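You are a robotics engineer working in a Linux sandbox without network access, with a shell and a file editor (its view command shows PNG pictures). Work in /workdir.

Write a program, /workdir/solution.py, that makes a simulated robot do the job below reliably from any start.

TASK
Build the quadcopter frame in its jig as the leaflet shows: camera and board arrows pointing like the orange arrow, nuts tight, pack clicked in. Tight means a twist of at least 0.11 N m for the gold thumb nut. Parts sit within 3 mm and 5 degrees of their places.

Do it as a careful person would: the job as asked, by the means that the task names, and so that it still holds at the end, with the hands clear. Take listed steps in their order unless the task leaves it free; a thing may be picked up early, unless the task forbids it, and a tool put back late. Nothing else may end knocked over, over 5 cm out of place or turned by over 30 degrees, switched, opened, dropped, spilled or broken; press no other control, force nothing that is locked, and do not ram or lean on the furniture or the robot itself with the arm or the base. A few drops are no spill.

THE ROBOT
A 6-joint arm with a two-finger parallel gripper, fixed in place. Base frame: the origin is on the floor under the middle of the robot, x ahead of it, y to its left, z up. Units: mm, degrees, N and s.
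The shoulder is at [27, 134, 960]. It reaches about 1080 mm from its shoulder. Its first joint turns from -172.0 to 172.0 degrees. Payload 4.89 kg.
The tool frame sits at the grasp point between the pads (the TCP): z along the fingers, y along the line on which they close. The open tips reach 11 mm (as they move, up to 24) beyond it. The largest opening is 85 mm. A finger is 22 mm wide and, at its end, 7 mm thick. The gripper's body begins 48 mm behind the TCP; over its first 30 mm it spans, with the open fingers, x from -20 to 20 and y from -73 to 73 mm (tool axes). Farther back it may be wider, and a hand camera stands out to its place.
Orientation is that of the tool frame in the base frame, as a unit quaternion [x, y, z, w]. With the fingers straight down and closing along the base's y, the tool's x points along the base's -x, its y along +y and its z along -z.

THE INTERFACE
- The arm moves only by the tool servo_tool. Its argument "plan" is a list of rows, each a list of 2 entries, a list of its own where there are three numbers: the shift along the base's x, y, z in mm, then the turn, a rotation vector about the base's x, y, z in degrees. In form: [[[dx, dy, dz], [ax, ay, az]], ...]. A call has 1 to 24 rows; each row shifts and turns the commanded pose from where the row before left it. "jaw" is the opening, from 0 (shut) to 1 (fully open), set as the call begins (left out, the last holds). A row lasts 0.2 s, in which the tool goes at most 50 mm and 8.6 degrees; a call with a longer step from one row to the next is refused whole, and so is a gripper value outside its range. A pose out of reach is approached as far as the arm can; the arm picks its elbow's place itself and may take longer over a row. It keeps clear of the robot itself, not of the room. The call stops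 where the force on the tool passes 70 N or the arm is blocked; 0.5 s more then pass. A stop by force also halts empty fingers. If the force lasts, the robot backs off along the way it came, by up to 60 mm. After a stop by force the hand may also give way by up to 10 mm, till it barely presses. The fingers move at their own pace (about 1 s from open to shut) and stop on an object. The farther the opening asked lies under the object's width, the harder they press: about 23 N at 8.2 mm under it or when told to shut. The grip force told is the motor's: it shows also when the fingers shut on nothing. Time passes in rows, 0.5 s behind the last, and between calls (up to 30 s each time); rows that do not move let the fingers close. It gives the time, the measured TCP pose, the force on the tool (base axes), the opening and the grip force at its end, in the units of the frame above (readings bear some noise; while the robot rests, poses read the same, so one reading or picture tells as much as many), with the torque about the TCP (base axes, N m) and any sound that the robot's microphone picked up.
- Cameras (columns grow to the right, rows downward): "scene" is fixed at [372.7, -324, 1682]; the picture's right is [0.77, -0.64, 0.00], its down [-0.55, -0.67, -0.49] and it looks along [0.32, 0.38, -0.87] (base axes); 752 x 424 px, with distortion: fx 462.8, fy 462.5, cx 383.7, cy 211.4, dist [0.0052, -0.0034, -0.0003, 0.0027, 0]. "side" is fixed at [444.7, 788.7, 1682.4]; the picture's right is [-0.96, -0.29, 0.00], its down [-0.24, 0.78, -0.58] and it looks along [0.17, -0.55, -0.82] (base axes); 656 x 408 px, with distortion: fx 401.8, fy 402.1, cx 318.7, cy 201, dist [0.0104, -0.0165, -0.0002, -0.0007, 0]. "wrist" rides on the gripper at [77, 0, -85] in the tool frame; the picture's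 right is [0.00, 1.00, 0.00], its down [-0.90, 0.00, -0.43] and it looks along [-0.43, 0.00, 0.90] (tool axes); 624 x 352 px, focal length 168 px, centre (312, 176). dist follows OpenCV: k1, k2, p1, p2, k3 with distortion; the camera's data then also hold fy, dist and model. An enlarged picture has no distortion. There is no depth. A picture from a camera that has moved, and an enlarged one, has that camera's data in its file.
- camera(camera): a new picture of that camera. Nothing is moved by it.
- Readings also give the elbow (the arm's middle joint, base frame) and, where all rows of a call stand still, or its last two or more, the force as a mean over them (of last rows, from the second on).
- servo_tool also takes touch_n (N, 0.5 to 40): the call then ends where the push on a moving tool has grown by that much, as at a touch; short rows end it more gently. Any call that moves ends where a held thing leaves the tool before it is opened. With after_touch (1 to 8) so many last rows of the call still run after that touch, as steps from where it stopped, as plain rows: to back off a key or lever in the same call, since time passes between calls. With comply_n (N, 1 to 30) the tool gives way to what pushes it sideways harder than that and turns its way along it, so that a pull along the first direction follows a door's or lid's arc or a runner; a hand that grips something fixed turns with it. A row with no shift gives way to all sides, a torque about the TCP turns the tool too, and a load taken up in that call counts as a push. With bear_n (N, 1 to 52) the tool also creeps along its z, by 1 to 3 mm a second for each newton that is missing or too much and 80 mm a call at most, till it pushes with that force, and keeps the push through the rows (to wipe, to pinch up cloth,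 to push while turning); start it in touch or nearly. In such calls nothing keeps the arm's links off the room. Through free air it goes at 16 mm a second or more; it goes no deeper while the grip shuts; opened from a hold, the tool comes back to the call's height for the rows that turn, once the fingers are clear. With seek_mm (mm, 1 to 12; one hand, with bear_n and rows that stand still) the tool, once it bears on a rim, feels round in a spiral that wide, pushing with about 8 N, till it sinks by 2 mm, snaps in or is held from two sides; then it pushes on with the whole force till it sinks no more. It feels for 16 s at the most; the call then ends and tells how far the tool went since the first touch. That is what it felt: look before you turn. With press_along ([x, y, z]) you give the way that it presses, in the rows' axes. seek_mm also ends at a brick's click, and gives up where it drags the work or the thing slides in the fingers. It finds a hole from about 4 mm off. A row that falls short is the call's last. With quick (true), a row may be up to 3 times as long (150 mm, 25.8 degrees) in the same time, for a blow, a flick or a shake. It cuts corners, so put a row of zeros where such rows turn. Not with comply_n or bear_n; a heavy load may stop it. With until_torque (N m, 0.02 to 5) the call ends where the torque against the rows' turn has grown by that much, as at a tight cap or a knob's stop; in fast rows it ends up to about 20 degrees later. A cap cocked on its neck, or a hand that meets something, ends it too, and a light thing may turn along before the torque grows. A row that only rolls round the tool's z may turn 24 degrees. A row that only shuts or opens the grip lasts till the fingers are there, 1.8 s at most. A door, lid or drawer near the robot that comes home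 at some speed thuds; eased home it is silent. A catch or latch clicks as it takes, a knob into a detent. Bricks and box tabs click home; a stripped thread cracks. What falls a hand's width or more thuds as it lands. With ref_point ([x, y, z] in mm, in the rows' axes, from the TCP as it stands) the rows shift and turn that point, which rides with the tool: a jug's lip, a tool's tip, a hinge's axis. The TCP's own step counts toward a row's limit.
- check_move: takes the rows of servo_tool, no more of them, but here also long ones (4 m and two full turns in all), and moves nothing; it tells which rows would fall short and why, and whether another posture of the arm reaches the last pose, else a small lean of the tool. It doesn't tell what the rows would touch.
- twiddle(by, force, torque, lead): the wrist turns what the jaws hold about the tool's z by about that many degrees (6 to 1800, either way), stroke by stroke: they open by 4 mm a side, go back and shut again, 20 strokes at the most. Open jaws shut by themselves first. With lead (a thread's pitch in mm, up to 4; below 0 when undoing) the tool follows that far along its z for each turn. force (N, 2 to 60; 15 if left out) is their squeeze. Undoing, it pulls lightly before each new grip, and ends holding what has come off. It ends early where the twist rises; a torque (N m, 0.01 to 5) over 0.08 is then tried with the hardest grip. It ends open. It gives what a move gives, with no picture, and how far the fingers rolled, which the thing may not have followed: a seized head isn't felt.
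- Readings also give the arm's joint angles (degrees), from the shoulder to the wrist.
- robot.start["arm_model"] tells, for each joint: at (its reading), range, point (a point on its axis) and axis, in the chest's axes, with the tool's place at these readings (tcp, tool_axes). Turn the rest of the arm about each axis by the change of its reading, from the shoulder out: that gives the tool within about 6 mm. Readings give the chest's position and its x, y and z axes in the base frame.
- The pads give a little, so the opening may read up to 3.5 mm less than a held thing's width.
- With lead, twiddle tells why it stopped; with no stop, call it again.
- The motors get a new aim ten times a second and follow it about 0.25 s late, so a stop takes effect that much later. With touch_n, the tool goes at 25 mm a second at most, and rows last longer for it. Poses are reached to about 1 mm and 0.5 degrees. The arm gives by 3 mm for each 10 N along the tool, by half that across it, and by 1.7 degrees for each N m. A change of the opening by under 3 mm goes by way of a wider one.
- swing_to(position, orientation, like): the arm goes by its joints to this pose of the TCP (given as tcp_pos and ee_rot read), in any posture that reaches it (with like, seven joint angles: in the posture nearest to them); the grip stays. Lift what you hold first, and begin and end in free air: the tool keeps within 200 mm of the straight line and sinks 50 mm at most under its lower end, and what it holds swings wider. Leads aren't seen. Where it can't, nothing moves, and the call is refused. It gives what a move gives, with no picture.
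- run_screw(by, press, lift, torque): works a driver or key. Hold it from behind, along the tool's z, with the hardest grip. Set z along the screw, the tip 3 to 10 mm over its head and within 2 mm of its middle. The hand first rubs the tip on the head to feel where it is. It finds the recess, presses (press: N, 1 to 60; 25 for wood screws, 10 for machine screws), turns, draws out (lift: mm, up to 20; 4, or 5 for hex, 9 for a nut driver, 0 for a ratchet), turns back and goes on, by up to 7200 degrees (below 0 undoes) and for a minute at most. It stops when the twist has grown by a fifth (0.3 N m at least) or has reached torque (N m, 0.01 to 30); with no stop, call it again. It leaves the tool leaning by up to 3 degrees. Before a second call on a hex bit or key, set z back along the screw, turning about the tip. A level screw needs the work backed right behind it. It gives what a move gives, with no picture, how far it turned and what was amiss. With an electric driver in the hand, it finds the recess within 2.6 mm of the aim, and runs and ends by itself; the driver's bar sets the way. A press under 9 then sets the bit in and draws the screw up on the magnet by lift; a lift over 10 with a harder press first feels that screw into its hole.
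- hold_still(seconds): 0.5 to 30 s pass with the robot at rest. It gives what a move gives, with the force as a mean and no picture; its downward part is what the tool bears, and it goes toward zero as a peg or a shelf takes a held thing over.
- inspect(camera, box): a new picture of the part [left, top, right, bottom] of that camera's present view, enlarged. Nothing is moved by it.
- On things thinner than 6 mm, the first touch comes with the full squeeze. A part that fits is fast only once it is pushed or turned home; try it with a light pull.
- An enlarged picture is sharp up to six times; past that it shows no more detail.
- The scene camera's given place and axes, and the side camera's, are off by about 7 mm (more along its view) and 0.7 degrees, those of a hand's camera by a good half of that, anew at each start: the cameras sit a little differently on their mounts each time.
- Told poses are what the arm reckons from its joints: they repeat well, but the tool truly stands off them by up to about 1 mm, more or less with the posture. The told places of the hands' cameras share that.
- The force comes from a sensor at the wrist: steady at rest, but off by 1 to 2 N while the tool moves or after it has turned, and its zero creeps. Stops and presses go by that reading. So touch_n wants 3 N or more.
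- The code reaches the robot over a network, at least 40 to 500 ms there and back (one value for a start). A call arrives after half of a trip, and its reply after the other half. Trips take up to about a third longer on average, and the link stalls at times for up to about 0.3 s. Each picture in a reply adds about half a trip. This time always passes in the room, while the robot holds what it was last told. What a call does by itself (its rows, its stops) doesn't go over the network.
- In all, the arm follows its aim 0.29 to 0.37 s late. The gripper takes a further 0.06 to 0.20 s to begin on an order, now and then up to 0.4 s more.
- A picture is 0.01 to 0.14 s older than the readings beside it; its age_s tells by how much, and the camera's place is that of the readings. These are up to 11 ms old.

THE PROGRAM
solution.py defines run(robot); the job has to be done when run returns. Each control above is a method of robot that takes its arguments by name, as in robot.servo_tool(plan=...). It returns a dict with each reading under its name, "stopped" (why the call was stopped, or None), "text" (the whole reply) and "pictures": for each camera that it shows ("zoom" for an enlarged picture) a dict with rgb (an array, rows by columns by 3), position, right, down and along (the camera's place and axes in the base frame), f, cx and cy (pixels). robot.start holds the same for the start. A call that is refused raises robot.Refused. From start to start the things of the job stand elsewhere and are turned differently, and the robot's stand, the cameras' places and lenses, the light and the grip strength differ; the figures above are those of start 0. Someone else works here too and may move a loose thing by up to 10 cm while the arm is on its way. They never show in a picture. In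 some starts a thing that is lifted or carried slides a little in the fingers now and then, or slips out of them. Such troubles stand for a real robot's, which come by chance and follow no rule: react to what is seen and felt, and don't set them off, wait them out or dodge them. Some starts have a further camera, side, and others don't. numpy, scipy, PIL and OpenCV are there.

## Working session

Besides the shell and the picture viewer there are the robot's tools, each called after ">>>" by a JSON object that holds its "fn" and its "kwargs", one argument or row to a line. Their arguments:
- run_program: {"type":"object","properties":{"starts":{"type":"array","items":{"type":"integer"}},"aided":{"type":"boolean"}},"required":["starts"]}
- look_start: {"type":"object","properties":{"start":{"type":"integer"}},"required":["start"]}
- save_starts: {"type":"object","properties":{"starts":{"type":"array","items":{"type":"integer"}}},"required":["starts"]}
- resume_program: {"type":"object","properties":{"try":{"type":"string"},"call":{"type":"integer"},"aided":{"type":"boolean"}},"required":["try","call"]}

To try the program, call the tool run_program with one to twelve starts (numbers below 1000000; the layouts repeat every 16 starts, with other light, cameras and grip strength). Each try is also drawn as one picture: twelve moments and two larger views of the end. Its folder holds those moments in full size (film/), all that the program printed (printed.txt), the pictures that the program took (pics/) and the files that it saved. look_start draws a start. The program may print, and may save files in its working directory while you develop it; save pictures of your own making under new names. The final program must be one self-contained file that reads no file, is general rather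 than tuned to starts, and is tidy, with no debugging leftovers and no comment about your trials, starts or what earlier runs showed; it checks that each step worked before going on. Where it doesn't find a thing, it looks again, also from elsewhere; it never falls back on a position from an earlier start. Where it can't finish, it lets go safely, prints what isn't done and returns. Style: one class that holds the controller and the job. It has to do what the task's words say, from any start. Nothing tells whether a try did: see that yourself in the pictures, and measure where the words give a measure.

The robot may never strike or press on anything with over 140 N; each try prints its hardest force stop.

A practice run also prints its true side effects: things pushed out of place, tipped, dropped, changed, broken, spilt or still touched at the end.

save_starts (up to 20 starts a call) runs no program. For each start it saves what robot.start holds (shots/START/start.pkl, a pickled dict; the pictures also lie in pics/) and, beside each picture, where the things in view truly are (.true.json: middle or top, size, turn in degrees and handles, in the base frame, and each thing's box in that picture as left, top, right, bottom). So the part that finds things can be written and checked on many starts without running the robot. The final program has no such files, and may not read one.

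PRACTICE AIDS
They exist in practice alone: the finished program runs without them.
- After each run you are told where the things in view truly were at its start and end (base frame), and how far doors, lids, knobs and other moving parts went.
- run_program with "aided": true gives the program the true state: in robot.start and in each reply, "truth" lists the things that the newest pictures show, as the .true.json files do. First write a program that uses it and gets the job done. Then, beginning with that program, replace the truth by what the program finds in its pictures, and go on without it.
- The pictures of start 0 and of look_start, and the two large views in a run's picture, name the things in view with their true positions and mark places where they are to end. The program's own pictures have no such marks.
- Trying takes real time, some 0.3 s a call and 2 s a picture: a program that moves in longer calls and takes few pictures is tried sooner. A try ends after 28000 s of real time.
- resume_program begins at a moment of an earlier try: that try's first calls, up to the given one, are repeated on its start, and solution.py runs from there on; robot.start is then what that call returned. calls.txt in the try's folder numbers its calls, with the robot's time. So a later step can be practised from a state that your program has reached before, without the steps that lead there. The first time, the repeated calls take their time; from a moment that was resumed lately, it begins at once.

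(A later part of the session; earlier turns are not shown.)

```bash
cd /workdir/dev; wc -l *.py; cat build.py; cat tail_dev.py; cat cfg.json; cat s0_head.py
```

```text
    13 build.py
    22 e1.py
     7 ed.py
    58 joint.py
    99 lib.py
    43 mini.py
    10 q.py
    22 rect.py
     9 s0_head.py
    70 s1_geom.py
   300 s2_shape.py
   177 s3_see.py
   168 s4_find.py
   128 s5_hand.py
   546 s6_class.py
   209 s7_job.py
     7 sv.py
    20 t1.py
    15 t10.py
    23 t11.py
    11 t12.py
     5 t13.py
     7 t14.py
    31 t2.py
    18 t3.py
     9 t4.py
     9 t5.py
    12 t6.py
     7 t7.py
    30 t8.py
    20 t9.py
   129 tail_dev.py
    38 tp.py
    26 u.py
  2298 total
import glob,sys,json
src="".join(open(f).read()+("\n" if not f.endswith(('s6_class.py','s7_job.py')) else "") for f in sorted(glob.glob('/workdir/dev/s[0-7]_*.py')))
cfg=dict(a.split('=',1) for a in sys.argv[1:])
if 'final' in cfg:
    open('/workdir/solution.py','w').write(src+open('/workdir/dev/tail_final.py').read())
else:
    if 'stop' in cfg: cfg['stop']=int(cfg['stop'])
    if 'trace' in cfg: cfg['trace']=cfg['trace'].split(',')
    if 'state' in cfg:
        r,n=cfg['state'].split(':'); cfg['state']=glob.glob(f'/workdir/runs/{r}*/state{n}.pkl')[0]
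    json.dump(cfg,open('/workdir/dev/cfg.json','w'))
    open('/workdir/solution.py','w').write(src+open('/workdir/dev/tail_dev.py').read())
compile(open('/workdir/solution.py').read(),'solution.py','exec')


# ======== development harness (not part of the final file)
import os, pickle, time, json, traceback, functools
np.set_printoptions(suppress=True, linewidth=200, precision=2)
STATE = ("aim", "mount", "things", "jig", "frame", "held", "floor", "done")
CFG = json.load(open('/workdir/dev/cfg.json')) if os.path.exists('/workdir/dev/cfg.json') else {}


def fmt(a):
    if isinstance(a, np.ndarray) and a.shape == (4, 4):
        return f"[{a[:3, 3].round(2)} {turn_of(a).round(1)}]"
    if isinstance(a, SimpleNamespace):
        if hasattr(a, "kind"):
            return f"<{a.kind} {carry(a.T, a.form.middle).round(1)} yaw {heading(a.T[:3, 0]):.0f} tilt {angle(a.T[:3, 2], Z):.0f}>"
        if hasattr(a, "grip"):
            return f"<plan w{a.grip.width} at{a.grip.T[:3, 3].round(0)} pitch{a.grip.pitch} d{a.depth:.1f} gap{a.gap} c{a.cost:.1f}>"
        if hasattr(a, "score"):
            return f"<fit {a.score:.2f} m{getattr(a, 'merit', 0):.2f} seen{a.seen:.0f} {fmt(a.T)}>"
        return "<..>"
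    if isinstance(a, float):
        return f"{a:.2f}"
    if isinstance(a, (list, tuple)):
        return "(" + ",".join(fmt(x) for x in a[:5]) + ")"
    return str(a)


class Dev(FrameBuilder):
    n = 0
    level = 0
    pics = 0

    def note(self, *a):
        open("log.txt", "a").write(f"{self.n:4d} {self.reading['time_s']:6.1f} " + "  " * self.level + " ".join(fmt(x) for x in a) + "\n")

    def call(self, name, **k):
        r = super().call(name, **k)
        self.n += 1
        if name != "inspect":
            extra = {a: b for a, b in k.items() if a not in ("plan", "jaw")}
            lines = [l for l in r["text"].split("\n") if not l.startswith(("time_s", "tcp_pos", "ee_rot", "contact_force", "wrist_torque", "gripper_", "joint", "elbow", "chest"))]
            if r.get("stopped") or extra.keys() - {"touch_n"} or np.linalg.norm(r["contact_force"]) > 5 or "sound" in r["text"] or "heard" in r["text"]:
                self.note("*", name, extra, "z%.2f" % r["tcp_pos"][2], "F", np.array(r["contact_force"]), "M", np.array(r["wrist_torque"]), "w", r["gripper_width"], "|", " / ".join(lines).replace("the force on the tool changed by as much as was asked; the commanded pose now lies on the row's line, as far along as the tool got", "TOUCH")[:400])
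        return r

    def picture(self, *a, **k):
        v = super().picture(*a, **k)
        v.n = self.n
        pickle.dump(dict(rgb=cv2.imencode(".png", v.rgb)[1], tool=v.tool, camera=v.camera, f=v.f, c=v.c, width=self.reading["gripper_width"],
                         held=self.held and (self.held.kind, self.held.in_hand), things=[(t.kind, t.T) for t in self.things if t is not self.held]),
                    open(f"v{self.n:04d}.pkl", "wb"))
        return v

    def recognise(self, views, kinds, toppled):
        n = len(self.things)
        super().recognise(views, kinds, toppled)
        self.note("recognised", *[fmt(t) + "?" * (not t.sure) for t in self.things[n:]])

    nuts = 0

    def tighten(self):
        self.nuts += 1
        special = CFG.get("torques") and abs(self.jig[:2, 3] - (745, 150)).max() < 4 and self.nuts == 1
        if self.nuts <= int(CFG.get("tight", 9)) or special:
            self.skipped = False
            if special:
                for tq in (.14, .14, .14, .14, .17, .2, .25, .3):
                    self.call("twiddle", by=1800, force=15, torque=tq, lead=.7)
            return super().tighten()
        self.let_go()
        self.skipped = True
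        return True

    def in_place(self, thing, goal):
        if thing.kind == "nut" and getattr(self, "skipped", False):
            r = super().in_place(thing, shifted(goal, 3 * Z))
            return r
        return super().in_place(thing, goal)

    def checkpoint(self):
        state = {k: v for k, v in vars(self).items() if k not in ("robot", "forms", "grips", "reading")}
        forms = [t.form for t in self.things]
        for t in self.things:
            t.form = None
        pickle.dump(state, open(f"state{self.n}.pkl", "wb"))
        for t, f in zip(self.things, forms):
            t.form = f
        self.note("CHECKPOINT", self.n, "done", self.done, "cpu %.0f" % time.process_time())
        if self.done >= CFG.get("stop", 99):
            raise RuntimeError("dev stop")


def traced(name):
    f = getattr(FrameBuilder, name)

    @functools.wraps(f)
    def g(self, *a, **k):
        before = [fmt(x) for x in a]
        self.level += 1
        try:
            r = f(self, *a, **k)
        finally:
            self.level -= 1
        self.note(name, *before, "->", r, *([a[0]] if name == "examine" else []), *([self.held.in_hand] if name == "see_held" and self.held else []))
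        return r
    setattr(Dev, name, g)


for _n in ("examine", "best_fit", "pick", "plan_parking", "see_held", "insert", "park", "fit_part", "set_down", "put_aside", "tighten", "loose_ones", *CFG.get("trace", ())):
    if hasattr(FrameBuilder, _n):
        traced(_n)


def run(robot):
    b = Dev(robot)
    if robot.start["time_s"] > 1:
        vars(b).update(pickle.load(open(CFG["state"], "rb")))
        b.level = 0
        for t in b.things:
            t.form = b.forms[t.kind]
    try:
        if CFG.get("exp"):
            exec(open(CFG["exp"]).read(), globals(), {"b": b, "self": b})
        else:
            b.work() if hasattr(b, "work") else b.build()
    except Exception:
        print(traceback.format_exc()[-120:])
        b.note(traceback.format_exc())
    print("done", b.done, "calls", b.n, "time", b.reading["time_s"], "cpu", time.process_time())
{"tight": "0", "torques": "1"}import itertools
import math
from types import SimpleNamespace

import cv2
import numpy as np
from scipy.spatial import ConvexHull
from scipy.spatial.transform import Rotation
```

```bash
cd /workdir/dev; cat s5_hand.py
```

```text
# ---------------------------------------------------------------- the arm and its hand

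DOWN = np.diag([-1., 1., -1.])
OPEN = 85.2
MOUNT = pose((77, 0, -85), turn((0, -25.44, 0)) @ turn((0, 0, 90)))
SHOULDER = np.array([60., 0., 960.])
FARTHEST = 1090
STEEP, STEEPEST = 47, 60


def tip(width):
    """How far the finger tips reach past the TCP at an opening."""
    return 24.5 - 13 * ((width - 10) / 75) ** 2


def lean_of(T):
    return angle(T[:3, 2], -Z)


def backed(T, by):
    return shifted(T, -by * T[:3, 2])


def posture(T):
    """The arm's first and last joint angles for a tool pose, whether it reaches it, and points along its wrist."""
    axis = T[:3, 2]
    wrist = T[:3, 3] - 242 * axis
    out = wrist - SHOULDER
    first = heading(out) - math.degrees(math.asin(133 / max(math.hypot(*out[:2]), 134)))
    side = turn(first * Z) @ Y
    link = unit(np.cross(axis, side))
    last = math.degrees(math.atan2(-np.cross(link, T[:3, 0]) @ axis, -link @ T[:3, 0]))
    knee = wrist - 100 * link
    stretch = np.linalg.norm(knee - 133 * side - SHOULDER)
    return SimpleNamespace(first=first, last=last, stretch=stretch,
                           within=250 < stretch < 806 and abs(last) < 167 and abs(axis @ side) < .87,
                           joints=np.array([wrist + 70 * axis, wrist, wrist - 45 * axis, knee, knee - 120 * side]))


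def between(A, B, step, turn_step=8.):
    """Tool poses from A to B, A left out. The hand spins the way round that its last joint allows."""
    leans, spins = [], []
    for T in (A, B):
        lean, arm = swing(-Z, T[:3, 2]), posture(T)
        leans.append(turn_of(lean))
        spins.append(arm.first - arm.last + wrap(heading(-lean.T @ T[:3, 0]) - arm.first + arm.last))
    sweep_angle = abs(spins[1] - spins[0]) + np.linalg.norm(leans[1] - leans[0])
    n = max(1, math.ceil(max(apart(A, B)[0] / step, sweep_angle / turn_step) - 1e-6))
    ways = zip(*(np.linspace(*ends, n + 1)[1:] for ends in ((A[:3, 3], B[:3, 3]), leans, spins)))
    return [pose(place, turn(lean) @ turn(spin * Z) @ DOWN) for place, lean, spin in ways]


def hand_boxes(shut, opened):
    """What the hand sweeps as it comes in and shuts: rows of x from, x to, |y| from, |y| to, front z, margin."""
    end, inner, outer = tip(shut), shut / 2 + 1.5, opened / 2
    return np.array([[-10, 10, inner, outer + 7, end, 1], [-7.5, 7.5, inner, outer + 14, end - 4, 1.5],
                     [-19, 19, inner - 2, outer + 31, end - 33, 3], [-20, 20, 0, 73, -46, 4],
                     [-42, 42, 0, 45, -85, 5], [-58, -35, 0, 20, -76, 5], [40, 97, 0, 18, -64, 5]])


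def room(T, boxes, points, floor):
    """How far the hand at pose T may advance along its z before it meets the floor or one of the points."""
    if T[2, 2] > -.3:
        return -99.
    lowest = np.minimum(boxes[:, 0] * T[2, 0], boxes[:, 1] * T[2, 0]) - boxes[:, 3] * abs(T[2, 1]) + boxes[:, 4] * T[2, 2]
    free = (T[2, 3] + lowest.min() - floor) / -T[2, 2]
    x, y, z = ((points - T[:3, 3]) @ T[:3, :3]).T
    near = (abs(x) < 105) & (abs(y) < 80) & (z > -250)
    x, y, z = x[near], abs(y[near]), z[near]
    for x0, x1, y0, y1, front, margin in boxes:
        under = (x > x0 - margin) & (x < x1 + margin) & (y >= y0) & (y < y1 + margin)
        free = min(free, z[under].min(initial=999) - front)
    high = points[points[:, 2] > floor + 90]
    if np.linalg.norm(high[:, None] - posture(T).joints, axis=2).min(initial=999) < 72:
        return -99.
    return free


def hand_solids(width):
    """The parts of the hand that stand in the wrist camera's view, in the tool frame."""
    end, half = tip(width), width / 2
    spans = [((-21, 21), (-75, 75), (-120, -46))]
    for s in (-1, 1):
        spans += [((-11, 11), (s * half, s * (half + 7)), (end - 38, end + .5)),
                  ((-8, 8), (s * (half + 7), s * (half + 14)), (end - 38, end - 4)),
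                  ((-20, 20), (s * (half - 2), s * (half + 33)), (-50, end - 35))]
    return np.array([hull(lattice(*span)) for span in spans])


def grips(spots, axes, width, depths, pitches, cost=0., fitting=True):
    """Tool poses, in a part's frame, that hold it across an axis with the finger tips level with a spot.

    depths are the least and the wished reach of the tips past that spot; only a fitting grip builds the part in.
    """
    found = []
    for spot, axis, side, pitch in itertools.product(spots, axes, (1, -1), sorted({wrap(s * p) for p in pitches for s in (1, -1)})):
        y = side * axis
        z = turn(pitch * y) @ (-X if axis[2] else -Z)
        found.append(SimpleNamespace(T=pose(spot - z * tip(width), np.c_[np.cross(y, z), y, z]), width=width, pitch=abs(pitch),
                                     least=depths[0], depth=depths[1], fitting=fitting and abs(pitch) <= 30,
                                     cost=cost + abs(spot[0] - spots[0][0]) / 25))
    return found


def all_grips():
    slight, any_pitch = (0, 12, 24, 40, 55), range(0, 181, 15)
    level = [turn(a * Z) @ X for a in range(0, 180, 15)]
    plate = grips([(x, 0, 1.5) for x in (0, -10, 10, -20, 20)], [Y], 56, (.3, 5), slight, .5)
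    flat_board = grips([(0, 0, 4)], [X, Y], 40, (1, 3.5), slight)
    mount = (grips([(0, 0, 21)], [Y], 52.2, (-2, 8), any_pitch)
             + grips([(0, y, 17) for y in (-23, 23)], [X], 10.2, (0, 8), any_pitch, 2, False)
             + grips([(0, y, 16.7) for y in (-21, 21)], [Z], 32.5, (0, 6), any_pitch, 2, False))
    nut = grips([(0, 0, 5.5)], level, 16, (-1.5, 4.3), any_pitch)
    for grip in nut:
        grip.fitting = grip.pitch == 0
    return {"bottom": plate + [g for s in (-15.25, 15.25) for spot, axis in (((s, 0, 20), Y), ((0, s, 20), X))
                               for g in grips([spot], [axis], 33.5, (0, 9), (0, 15, 30), 1.2)],
            "clip": plate + grips([(0, 0, 10)], [X], 78.8, (0, 6), slight, 1)
            + [g for x in (-28, 28) for g in grips([(x, 0, 8)], [Y], 40.6, (0, 4), slight, 1.6)],
            "blue": flat_board, "green": flat_board, "purple": flat_board, "camera": mount, "aerial": mount, "nut": nut,
            "clamp": grips([(0, 0, 1.5)], [Y], 54, (.3, 4), slight) + grips([(0, 0, 1.5)], [X], 64, (.3, 4), slight, .3),
            "arm": grips([(x, 0, 2.5) for x in (44, 37, 52, 60)], [Y], 15.6, (.3, 2.5), slight)
            + grips([(110, 0, 15)], level[::2], 28.6, (-1, 6), any_pitch, 1, False)
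            + grips([(55, 0, 2.5)], [Z], 5, (0, 5), any_pitch, 2, False),
            "pack": grips([(0, 0, 18)], [Y], 34, (0, 9), any_pitch) + grips([(0, 0, 15)], [X], 72, (-4, 6), any_pitch, 1, False)
            + grips([(x, 0, 15) for x in (0, -20, 20)], [Z], 30, (-4, 6), any_pitch, 1, False)
            + [g for x in (-20, 20) for g in grips([(x, 0, 17)], [Y], 34, (0, 9), any_pitch, 1.2, False)]}
```

```bash
cd /workdir/dev; cat s6_class.py
```

```text
# ---------------------------------------------------------------- the job

FIXTURES = ("leaflet", "board tray"), ("arm tray", "plate tray")
TWIST = .14
PARTS = {"bottom": 1, "clip": 1, "clamp": 1, "blue": 1, "green": 1, "purple": 1, "camera": 1, "aerial": 1,
         "pack": 1, "arm": 4, "nut": 4}

# The leaflet's steps: the part, its seat on the bottom plate, and how far over that it first meets its guides.
STEPS = ([("bottom", pose(), 5.5)]
         + [("arm", pose((0, 0, 3), (0, 0, a)), 33) for a in (45, 135, -135, -45)]
         + [("clamp", pose((0, 0, 8)), 28), ("blue", pose((0, 0, 11)), 25), ("green", pose((0, 0, 19)), 17),
            ("purple", pose((0, 0, 27)), 9), ("aerial", pose((-70, 0, 3)), 43), ("camera", pose((70, 0, 3)), 43),
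            ("clip", pose((0, 0, 36)), 10)]
         + [("nut", pose((x, y, 39)), 7) for x, y in np.array(POSTS)[[0, 2, 1, 3]]]
         + [("pack", pose((0, 0, 39)), 11)])


class FrameBuilder:
    """Finds the parts with the wrist camera and builds them into the jig, one by one."""

    def __init__(self, robot):
        self.robot = robot
        self.forms, self.grips = all_shapes(), all_grips()
        self.reading = robot.start
        self.aim = self.tool()
        self.mount = MOUNT
        self.things = []
        self.jig = self.frame = self.held = None
        self.floor = 740.
        self.done = 0
        self.heard = ""

    # ------------------------------------------------------------ moving

    def call(self, name, **arguments):
        reply = getattr(self.robot, name)(**arguments)
        if "tcp_pos" in reply:
            self.reading = reply
        self.heard += "".join(line for line in reply["text"].splitlines() if line.startswith("heard"))
        return reply

    def tool(self):
        return pose(self.reading["tcp_pos"], Rotation.from_quat(self.reading["ee_rot"]).as_matrix())

    def follow(self, path, width=None, rest=1, **options):
        """Lead the tool through some poses, a row each; tells whether it got to the end unhindered."""
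        path = list(path) or [self.aim]
        path += [path[-1]] * rest
        if width is not None:
            options["jaw"] = float(np.clip(width / OPEN, 0, 1))
        for first in range(0, len(path), 24):
            part = path[first:first + 24]
            plan = [[(B[:3, 3] - A[:3, 3]).tolist(), turn_of(B @ inv(A)).tolist()] for A, B in zip([self.aim] + part, part)]
            reply = self.call("servo_tool", plan=plan, **options)
            if reply["stopped"]:
                line = [T for A, B in zip([self.aim] + part, part) for T in between(A, B, .25)] if "row's line" in reply["text"] else []
                self.aim = min(line or [self.tool()], key=lambda T: np.linalg.norm(T[:3, 3] - self.reading["tcp_pos"]))
                return False
            self.aim = part[-1]
        if np.greater(apart(self.aim, self.tool()), (3, 2)).any() and np.linalg.norm(self.reading["contact_force"]) < 3:
            self.aim = self.tool()
        return True

    def move(self, target, step=45., **options):
        return self.follow(between(self.aim, target, step), **options)

    def set_jaws(self, width):
        self.follow([], width, rest=0)

    def skins(self, without=()):
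        """Surface points of all that is known on the table."""
        kept = [t for t in self.things if t is not self.held and all(t is not w for w in without)]
        return np.vstack([np.zeros((0, 3))] + [carry(t.T, t.form.skin) for t in kept])

    def solids(self, without, near):
        """The solids of the things around a place, as they may hide another."""
        kept = [t for t in self.things if t is not without and t is not self.held
                and np.linalg.norm(carry(t.T, t.form.middle) - near) < t.form.reach + 70]
        return np.vstack([np.zeros((0, FACES, 4))] + [moved_solids(t.T, t.form.solids) for t in kept])

    def load(self):
        """The outermost points of the fingers and of what they hold, in the tool frame."""
        width = self.reading["gripper_width"]
        points = np.r_[lattice((-11, 11), (-width / 2 - 12, width / 2 + 12), (24,)), lattice((-20, 20), (-75, 75), (-20,)),
                       lattice((-58, 97), (0,), (-64,))]
        return np.r_[points, carry(self.held.in_hand, self.held.form.skin[::9])] if self.held else points

    def route(self, target):
        """A way to a tool pose: up, over all that lies between, clear of the leaflet, and down."""
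        points, load = self.skins(), self.load()
        low = points[points[:, 2] < self.floor + 100]
        tall = np.vstack([np.zeros((0, 3))] + [carry(t.T, t.form.skin) for t in self.things if t.kind == "leaflet"])
        pulled = [shifted(T, -self.jig[:3, 1] * max(0, carry(inv(self.jig), T[:3, 3])[1] + 40)) for T in (self.aim, target)]
        for vias in ([], pulled[:1], pulled[1:], pulled):
            stops = [self.aim] + vias + [target]
            level = [self.aim] + [T for A, B in zip(stops, stops[1:]) for T in between(A, B, 30)]
            cruise = -np.inf
            for T in level:
                own = carry(T, load)
                under = low[((low[:, :2] > own[:, :2].min(0) - 12) & (low[:, :2] < own[:, :2].max(0) + 12)).all(1)]
                cruise = max(cruise, under[:, 2].max(initial=self.floor + 30) + 14 + T[2, 3] - own[:, 2].min())
            raised = [shifted(T, max(0, cruise - T[2, 3]) * Z) for T in stops]
            stops = [self.aim] + raised + [target]
            legs = [between(A, B, 45 if k else 30) for k, (A, B) in enumerate(zip(stops, stops[1:])) if max(apart(A, B)) > .01]
            over = [T for A, B in zip(raised, raised[1:]) for T in between(A, B, 30)][:-1]
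            if all(posture(T).stretch < 812 and room(T, hand_boxes(0, OPEN), tall, -np.inf) > 5
                   and np.linalg.norm(carry(T, load)[:, None] - tall[::3], axis=2).min(initial=99) > 8 for T in over):
                break
        return [T for leg in legs for T in leg + leg[-1:]]

    def travel(self, target, width=None):
        """Go to a tool pose through free air."""
        for _ in range(2):
            if self.follow(self.route(target), width):
                return True
            if self.held and not self.holding():
                return False
            self.move(shifted(self.aim, 35 * Z), 15)
        raise RuntimeError("the arm's way is blocked")

    # ------------------------------------------------------------ looking

    def picture(self, points, pad=8.):
        """An enlarged wrist picture that holds some points, with pad mm around them."""
        whole = make_view(np.zeros((352, 624, 0)), self.aim @ self.mount, 168.2, 312, 176)
        pixels = project(whole, points)
        pad *= whole.f / np.linalg.norm(points.mean(0) - whole.camera[:3, 3])
        low, high = pixels.min(0) - pad, pixels.max(0) + pad
        half = np.clip(((high - low) / whole.size).max(), 1 / 6, .99) * whole.size / 2
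        middle = np.clip((low + high) / 2, half + .1, whole.size - half - .1)
        p = self.call("inspect", camera="wrist", box=[*map(float, middle - half), *map(float, middle + half)])["pictures"]["zoom"]
        axes = Rotation.from_matrix(np.c_[p["right"], p["down"], p["along"]]).as_matrix()
        tool = pose(p["position"], axes) @ inv(MOUNT)
        hand = moved_solids(tool, hand_solids(self.reading["gripper_width"]))
        view = make_view(p["rgb"], tool @ self.mount, p["f"], p["cx"], p["cy"], hand)
        view.tool = tool
        if np.linalg.norm(self.reading["contact_force"]) < 2.5:
            self.aim = nudged(self.aim, .2 * np.r_[tool[:3, 3] - self.aim[:3, 3], turn_of(tool @ inv(self.aim))], self.aim[:3, 3])
        return view

    def view_of(self, point, yaw, slant, height, lean, half):
        """A picture of the table around a point, from a height over it and at a slant; the tool leans towards it."""
        for more in range(0, 31, 6):
            R = turn(yaw * Z) @ turn(-(lean + more) * Y) @ DOWN
            eye = point + turn(yaw * Z) @ (-height * math.tan(math.radians(slant + more)), 0, height)
            target = pose(eye - R @ MOUNT[:3, 3], R)
            if posture(target).within:
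                break
        else:
            return []
        if self.things:
            self.travel(target)
        elif not self.move(target):
            raise RuntimeError("the arm's way is blocked")
        return [self.picture(point[None], half)]

    def find_jig(self):
        """Find the jig by its shape; its y is taken to point away from the robot."""
        self.move(pose(self.aim[:3, 3] * (1, 1, 0) + 1120 * Z, self.aim[:3, :3]), width=OPEN)
        form, views = self.forms["jig"], []
        for places in (((560, 250), (560, -100)), ((680, -400), (680, 75), (680, 550))):
            for x, y in places:
                views += self.view_of(np.array([x + 170., y, self.floor]), 0, 27, 450, 15, 190)
            for floor in self.floor + np.array([0, -20, 20, -40, 40]):
                found = search(sweep(views, (400, -700), (1150, 800), floor), form, views, 8)[0]
                if found.merit > .33:
                    away = found.T[:3, 1] @ (found.T[:3, 3] - SHOULDER) > 0
                    self.jig = found.T @ pose(rot=(0, 0, 0 if away else 180))
                    return
        raise RuntimeError("the jig is not in sight")

    def calibrate(self, views):
        """Fit the jig's pose and the camera's true seat on the hand together."""
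        form, error = self.forms["jig"], np.zeros(6)
        stiffness = np.diag(1 / np.array([30.] * 6 + [5.] * 3 + [1.] * 3) ** 2)
        for span in (8, 8, 6, 4, 2.5, 1.5, 1, .7, .7):
            found = []
            for view in views:
                view.camera = view.tool @ self.mount
                m = measure(view, form, self.jig, span)
                if m:
                    g, R = m.J[:, :3], view.camera[:3, :3]
                    m.J = np.c_[m.J, -g @ R, -np.radians(np.cross(m.points - view.camera[:3, 3], g)) @ R]
                    found.append(m)
            m = joined(found)
            step, _ = settle(m, m.J, span * np.array([.5, .5, .4, .33, .27, .22]), stiffness, np.r_[np.zeros(6), -error])
            self.jig, error = nudged(self.jig, step[:6], carry(self.jig, form.middle)), error + step[6:]
            self.mount = MOUNT @ pose(error[:3], error[3:])
        self.floor = self.jig[2, 3] - 6

    def circle_jig(self):
        """Pictures of the jig from all round."""
        stands = (0, 20, 0), (120, 20, 0), (90, 35, 25), (0, 35, 25), (-90, 0, -20), (-120, 20, 0)
        return [v for yaw, slant, lean in stands for v in self.view_of(self.jig[:3, 3] + 5 * Z, yaw, slant, 200, lean, 100)]

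    def survey(self, spots=None, height=310):
        """Overlapping pictures round some spots, given in the jig's frame, or else of the whole work area."""
        if spots is None:
            spots = [(side * x, y) for y, side in ((-170, 1), (170, -1), (0, 1)) for x in range(-450, 451, 225)]
        views = []
        for x, y in spots:
            slant = max(0, math.degrees(math.atan2(y + 40, height)))
            views += self.view_of(carry(self.jig, (x, y, 0)), heading(self.jig[:3, 1]), slant, height, max(0, slant - 10), 141)
        return views

    def add(self, kind, T, loose=True):
        thing = SimpleNamespace(kind=kind, form=self.forms[kind], T=T, loose=loose, sure=True, parked=False, trust=1.,
                                grip=None, gripped=None, in_hand=None)
        self.things.append(thing)
        return thing

    def forget(self, thing):
        self.things = [t for t in self.things if t is not thing]

    def crowded(self, form, T, without=None):
        """Whether a thing at pose T would be inside a known part."""
        points = carry(T, form.skin[::3])
        for other in self.things:
            if other is not without and other.kind in PARTS and other is not self.held:
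                mine, theirs = carry(T, form.middle), carry(other.T, other.form.middle)
                gaps = np.linalg.norm(points[:, None] - carry(other.T, other.form.skin[::2]), axis=2).min(1) \
                    if np.linalg.norm(mine - theirs) < form.reach + other.form.reach else np.array([99])
                if (gaps < 5).mean() > .4:
                    return True
        return False

    def grids(self, views, centre, reach, raised):
        """Grids of evidence round a place: one on the table and, if raised, two more for what may lie on the frame."""
        low, high, middle = centre - reach, centre + reach, self.jig[:3, 3]
        boxes = [(low, high, 0)] + [(np.maximum(low, middle - 200), np.minimum(high, middle + 200), z) for z in (22, 44) if raised]
        return [sweep(views, a, b, self.floor + z) for a, b, z in boxes if (b - a)[:2].min() > 40]

    def recognise(self, views, kinds, toppled):
        """Look for as many things of some kinds as are missing, and note them."""
        grids = self.grids(views, self.jig[:3, 3], abs(self.jig[:3, :3]) @ (620, 320, 0), self.done > 0 and kinds[0] in PARTS)
        fits = [(found, kind) for kind in kinds if self.missing(kind) for grid in grids
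                for found in search(grid, self.forms[kind], views, 8 + 4 * PARTS.get(kind, 1), None, toppled and kind in PARTS)]
        for found, kind in sorted(fits, key=lambda pair: -pair[0].merit):
            form, centre = self.forms[kind], carry(found.T, self.forms[kind].middle)
            if not self.missing(kind) or found.merit < .2:
                continue
            if kind not in PARTS:
                self.add(kind, shifted(found.T, (self.floor + 6 * (kind != "leaflet") - found.T[2, 3]) * Z), False)
            elif np.linalg.norm((centre - SHOULDER)[:2]) < FARTHEST and not self.crowded(form, found.T):
                self.add(kind, found.T).sure = found.merit > .6
            else:
                continue
            claim(views, form, found.T, kind == "leaflet")

    def missing(self, kind):
        return sum(t.kind == kind for t in self.things) < PARTS.get(kind, 1)

    def take_stock(self, views, toppled=True):
        """Note all the things that some pictures show and that aren't known yet."""
        for view in views:
            view.camera = view.tool @ self.mount
        for thing in self.things:
            claim(views, thing.form, thing.T, thing.kind == "leaflet")
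        for attempt in range(4):
            for kinds in (*FIXTURES, list(PARTS)[:-2], list(PARTS)[-2:]):
                if any(map(self.missing, kinds)):
                    self.recognise(views, kinds, toppled or attempt > 0)
            doubtful = [t for t in self.things if not t.sure]
            if all([self.examine(t, self.aim) for t in sorted(doubtful, key=lambda t: -t.T[:3, 3] @ self.jig[:3, 0])]):
                break

    def get_bearings(self):
        self.find_jig()
        wide = self.survey()
        close = self.circle_jig()
        self.calibrate(wide[-3:-2] + close)
        self.add("jig", self.jig, False)
        self.frame = self.jig @ pose(9.7 * Z)
< truncated lines 274-290 >
...e[1], free[0]
        return ()

    def rest_pose(self, thing, T, views):
        """Of the poses in which a thing looks alike, the one with its countersinks right, or else its top up."""
        form = thing.form
        if thing.kind == "nut" and abs(T[2, 2]) > .975:
            level = nudged(T, np.r_[0, 0, 0, turn_of(swing(T[:3, 2], T[2, 2] * Z))], carry(T, form.middle))
            T = fit(form, level, views, 1.5, (3, 3, 3, .1, .1, .1)).T
        over = nudged(T, np.r_[0, 0, 0, 180 * T[:3, 0]], carry(T, form.middle))
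        if form.underside:
            vote = sunk(form, T, views) - sunk(form, over, views)
            self.note("vote", vote, T[2, 2])
            T = over if vote + thing.trust * np.sign(T[:3, 2] @ thing.T[:3, 2]) < 0 else T
        elif thing.kind in ("clamp", "pack", "camera") and T[2, 2] < -.5:
            T = over
        return T @ pose(rot=heading(T[2, :2]) * Z) if thing.kind == "nut" else T

    def best_fit(self, thing, views, half):
        """The best fit of a thing in some close pictures: near where it was, or else within half mm of that."""
        form, centre = thing.form, carry(thing.T, thing.form.middle)
        others = self.solids(thing, centre)

        def refined(T):
            found = fit(form, T, views, 5, form.slack, others)
            found = max(found, fit(form, found.T, views, 2.5, form.slack, others), key=lambda f: f.score)
            stands_out = max(1. if how.tint in ("dark", "copper") else tinted(form, how, found.T, views) for how in form.ways)
            found.merit = found.score * min(1, stands_out / .7) * min(1, found.seen / form.reach / 4) \
                * (carry(found.T, form.skin)[:, 2].min() > self.floor - 3) * (not self.crowded(form, found.T, thing))
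            return found

        best = refined(thing.T)
        if best.merit < .6 or thing.kind == "nut":
            grids = self.grids(views, centre, half + form.reach, self.done > 0 and self.on_jig(thing))
            starts = [f.T for grid in grids for f in search(grid, form, views, 8, others, best.merit < .45)[:4]]
            if thing.kind == "nut":
                middle = carry(max(map(refined, starts), key=lambda f: f.merit).T, form.middle)
                starts += [pose(middle - R @ form.middle, R) for a in (0, 35, 90) for b in range(0, 360 if a else 1, 30 if a > 40 else 60)
                           for R in [turn(b * Z) @ turn(a * X)]]
            best = max([best, *map(refined, starts)], key=lambda f: f.merit)
        return best

    def examine(self, thing, like):
        """Measure a loose thing from close by; it is forgotten if it isn't there."""
        for _ in range(3):
            centre, views = carry(thing.T, thing.form.middle), []
            for T in self.vantages(centre, like):
                self.travel(T, OPEN)
                views.append(self.picture(carry(thing.T, thing.form.skin), 14))
            found = self.best_fit(thing, views, 25) if views else None
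            if not found or found.merit < .38:
                break
            thing.T, thing.sure = self.rest_pose(thing, found.T, views), True
            if np.linalg.norm(carry(thing.T, thing.form.middle) - centre) < 14:
                return True
        self.forget(thing)
        return False

    def locate(self, thing, like):
        """Measure a loose thing; where it has gone, look for it round about."""
        if self.examine(thing, like):
            return True
        x, y, _ = carry(inv(self.jig) @ thing.T, thing.form.middle)
        self.take_stock(self.survey([(x + dx, np.clip(y + dy, -190, 170)) for dx, dy in corners(80, 45)]))
        return False

    def see_held(self):
        """Measure how the held thing lies in the fingers; gives the picture, or None if the thing isn't there."""
        thing = self.held
        view = self.picture(carry(self.aim @ thing.in_hand, thing.form.skin), 5)
        T, axes = view.tool @ thing.gripped, view.tool[:3, :3]
        others = self.solids(thing, carry(T, thing.form.middle))
        found = fit(thing.form, T, [view], 3, (1.5, 1, .6, 1.5, 2, 2), others, axes=axes)
        if found.score < .5:
            starts = [view.tool @ pose((x, 0, z), (0, a, 0)) @ thing.gripped for x, z, a in lattice((-5, 0, 5), (-3, 0, 4), (-12, 0, 12))]
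            slid = max((fit(thing.form, T, [view], 5, (5, 1, 4, 3, 12, 3), others, axes=axes) for T in starts), key=lambda f: f.score)
            if slid.score > 1.15 * found.score:
                found, thing.gripped = slid, inv(view.tool) @ slid.T
        if found.score < .33:
            return None
        thing.in_hand = inv(view.tool) @ found.T
        return view

    # ------------------------------------------------------------ gripping

    def surroundings(self, thing, T):
        """The floor and the points that the hand must avoid round a thing at pose T, the thing's own among them."""
        own, points = carry(T, thing.form.skin), self.skins([thing])
        lowest, centre = own[:, 2].min(), carry(T, thing.form.middle)
        points = points[np.linalg.norm(points - centre, axis=1) < np.where(points[:, 2] > self.floor + 25, 450, 170)]
        points[abs(points[:, 2] - lowest) < 1.3, 2] = lowest
        return np.r_[points, own], lowest if abs(lowest - self.floor) < 2.5 else self.floor

    def reach_into(self, grip, T, around, gap):
        """How far past its spot a grip can reach on a thing at pose T; None if that isn't enough."""
        tool = T @ grip.T
        if not posture(tool).within or not posture(backed(tool, 25)).within:
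            return None
        depth = min(grip.depth, room(tool, hand_boxes(grip.width, min(OPEN, grip.width + 2 * gap)), *around) - .3)
        return depth if depth >= grip.least else None

    def pick_options(self, thing, fitting, steepest=STEEP):
        """The grips that can take a thing where it lies, the cheapest first."""
        around, options = self.surroundings(thing, thing.T), []
        for grip in self.grips[thing.kind]:
            if (grip.fitting or not fitting) and lean_of(thing.T @ grip.T) < steepest:
                for gap, price in ((7, 0), (4, .4), (2.5, 1)):
                    depth = self.reach_into(grip, thing.T, around, gap)
                    if depth is not None:
                        cost = (grip.cost + price + (lean_of(thing.T @ grip.T) / 35) ** 2
                                + 2 * (grip.depth - depth) / (grip.depth - grip.least))
                        options.append(SimpleNamespace(grip=grip, depth=depth, gap=gap, cost=cost))
        return sorted(options, key=lambda option: option.cost)

    def plan_fitting(self, thing, seat):
        """The best grip that both takes a thing where it lies and sets it on its seat."""
        period, best = 30 if thing.kind == "nut" else thing.form.period, None
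        seats = [seat @ pose(rot=a * Z) for a in range(0, 360, period)]
        arounds = [self.surroundings(thing, T) for T in seats]
        for option in self.pick_options(thing, True):
            if best and option.cost > best.cost:
                break
            grip = option.grip
            for T, around in zip(seats, arounds):
                depth = self.reach_into(grip, T, around, 3)
                if depth is None:
                    continue
                last = posture(T @ grip.T).last
                cost = (option.cost + grip.pitch / 8 + 2 * max(0, option.depth - depth) / (grip.depth - grip.least)
                        + abs(last - posture(thing.T @ grip.T).last) / 900 + abs(last) / 900
                        + 1.5 * (thing.kind == "arm" and grip.T[0, 0] > 0))
                if not best or cost < best.cost:
                    best = SimpleNamespace(grip=grip, depth=min(depth, option.depth), gap=option.gap, cost=cost, goal=T)
        return best

    def free_places(self, thing, R):
        """Poses in which a thing, turned by R and then about the vertical, lies by itself on the bare table."""
        taken = np.ones((260, 620), np.uint8)
        taken[:8], taken[-25:], taken[:, :20], taken[:, -20:] = 0, 0, 0, 0
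        origin = np.array([-620, -262])
        for other in self.things:
            if other is not thing:
                outline = (carry(inv(self.jig) @ other.T, other.form.skin)[:, :2] - origin) / 2
                cv2.fillConvexPoly(taken, cv2.convexHull(outline.astype(np.int32)), 0)
        clearance = 2 * cv2.distanceTransform(taken, cv2.DIST_L2, 3)
        spots, here, places = lattice(range(-560, 561, 16), range(-230, 130, 12)), carry(thing.T, thing.form.middle), []
        for yaw in range(0, 360, 30):
            T = pose(rot=self.jig[:3, :3] @ turn(yaw * Z) @ R)
            own = carry(T, thing.form.skin - thing.form.middle)
            cells = ((spots[:, None] + (own[::6] @ self.jig[:3, :2]) - origin) / 2).astype(int).clip(0, (619, 259))
            gaps = clearance[cells[..., 1], cells[..., 0]].min(1)
            centres = carry(self.jig, at_height(spots, 0)) * (1, 1, 0) + (self.floor - own[:, 2].min()) * Z
            costs = (np.linalg.norm(centres - here, axis=1) / 400 - np.minimum(gaps, 36) / 12
                     + np.maximum(np.linalg.norm((centres - SHOULDER)[:, :2], axis=1) - 800, 0) / 20)
            for k in [k for k in np.argsort(costs) if gaps[k] > 10][:12:3]:
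                places.append((costs[k], shifted(T, centres[k] - T[:3, :3] @ thing.form.middle)))
        return [T for _, T in sorted(places, key=lambda pair: pair[0])]

    def attitudes(self, thing):
        """The turns in which a thing might be set down, the most helpful first; from some it topples the last bit."""
        up, upright = thing.T[2, :3], turn(33 * Y) @ Z if thing.kind == "aerial" else Z
        others = sorted((rest for rest in thing.form.rests if angle(rest, up) > 35 < angle(rest, upright)),
                        key=lambda rest: angle(rest, upright) + angle(rest, up) / 4)
        nearer = [rest for rest in others if angle(rest, upright) < angle(up, upright) - 20]
        worse = [rest for rest in others if angle(up, upright) > 60 and angle(rest, upright) < 120]
        for rest in [upright] + nearer + [up] * (not thing.parked) + worse + [up]:
            for topple in [a for a in (0, 12, 22, 32) if a <= angle(rest, up)]:
                yield swing(turn(unit(np.cross(rest, up)) * topple) @ rest, Z)

    def plan_parking(self, thing):
        """A grip and a free place for setting a thing down within easy reach, and the right way up if possible."""
        options = self.pick_options(thing, False) or self.pick_options(thing, False, STEEPEST)
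        for R in self.attitudes(thing):
            usable = [o for o in options if angle(R @ o.grip.T[:3, 2], -Z) < max(STEEP, lean_of(thing.T @ o.grip.T) + 5)]
            places, best = self.free_places(thing, R)[:32] if usable else [], None
            arounds = [self.surroundings(thing, T) for T in places]
            for option in usable:
                grip = option.grip
                cost = option.cost + (angle(R @ grip.T[:3, 2], -Z) / 35) ** 2
                if best and cost > best.cost:
                    continue
                for rank, (T, around) in enumerate(zip(places, arounds)):
                    depth = self.reach_into(grip, shifted(T, Z), around, 4)
                    if depth is not None:
                        cost += rank / 20 + 2 * max(0, option.depth - depth) / (grip.depth - grip.least)
                        if not best or cost < best.cost:
                            best = SimpleNamespace(grip=grip, depth=min(depth, option.depth), gap=option.gap, cost=cost, goal=T)
                        break
            if best:
                return best
        return None

    def slipped(self):
        """Whether the held thing has left the fingers."""
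        return self.reading["gripper_width"] < self.held.grip.width - 5.5 or "left the tool" in self.reading["text"]

    def holding(self):
        """Whether the fingers still stand as far apart as the held thing is wide."""
        return not self.slipped() and self.reading["gripper_width"] < self.held.grip.width + 3.5

    def pick(self, thing, plan):
        """Grip a thing and lift it off."""
        grip = plan.grip
        tool = backed(thing.T @ grip.T, -plan.depth - .8 * (plan.depth < 2))
        width = min(OPEN, grip.width + 2 * plan.gap)
        top = ((tool[:3, 3] - carry(thing.T, thing.form.skin)) @ tool[:3, 2]).max() + tip(width)
        start = backed(tool, min(top, 45) + 10)
        if np.less(apart(self.aim, start), (45, 8)).all():
            self.move(start, width=width, rest=3)
        else:
            self.travel(start, width)
        self.set_jaws(width)
        path = between(start, backed(tool, 5), 5)
        if not self.follow(path + between(path[-1], tool, 1.7), rest=2, touch_n=7) and apart(self.aim, tool)[0] > 2.5:
            self.move(start, 15)
            return False
        self.set_jaws(max(0, grip.width - 14))
        thing.grip, self.held = grip, thing
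        thing.gripped = thing.in_hand = inv(self.aim) @ thing.T
        if self.holding():
            self.move(shifted(self.aim, 14 * Z), 5, touch_n=12)
            if self.holding() and self.see_held():
                return True
            self.move(shifted(self.aim, (tool[2, 3] + 1 - self.aim[2, 3]) * Z), 3, touch_n=4)
        self.let_go(width)
        return False

    def let_go(self, width=None):
        """Open the fingers a little and draw them out; what has slipped from them is taken to lie below."""
        thing, slipped = self.held, self.slipped()
        thing.T, self.held = self.aim @ thing.in_hand, None
        if slipped:
            thing.T, thing.trust = shifted(thing.T, (self.floor + 3 - carry(thing.T, thing.form.skin)[:, 2].min()) * Z), 1.
        else:
            self.set_jaws(width or thing.grip.width + 6)
        self.follow(between(self.aim, backed(self.aim, 8), 4) + between(backed(self.aim, 8), backed(self.aim, 36), 20))

    def set_down(self, goal):
        """Carry the held thing to a free place and leave it there."""
        thing = self.held
        tool = goal @ inv(thing.in_hand)
        if self.holding() and self.travel(shifted(tool, 12 * Z)) and self.holding():
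            self.follow(between(self.aim, shifted(tool, 4 * Z), 4) + between(shifted(tool, 4 * Z), shifted(tool, -.5 * Z), 1.2), touch_n=3.5)
        self.let_go(min(OPEN, thing.grip.width + 8))
        thing.parked = True

    def put_aside(self):
        """Leave the held thing, turned as it is, on the nearest free place."""
        thing = self.held
        thing.T = self.aim @ thing.in_hand
        places = self.free_places(thing, thing.T[:3, :3]) if self.holding() else []
        boxes = hand_boxes(thing.grip.width, min(OPEN, thing.grip.width + 8))
        for T in places:
            tool = shifted(T @ inv(thing.in_hand), 2 * Z)
            if posture(tool).within and room(tool, boxes, self.skins(), self.floor - 4) > 0:
                return self.set_down(T)
        self.let_go()
```

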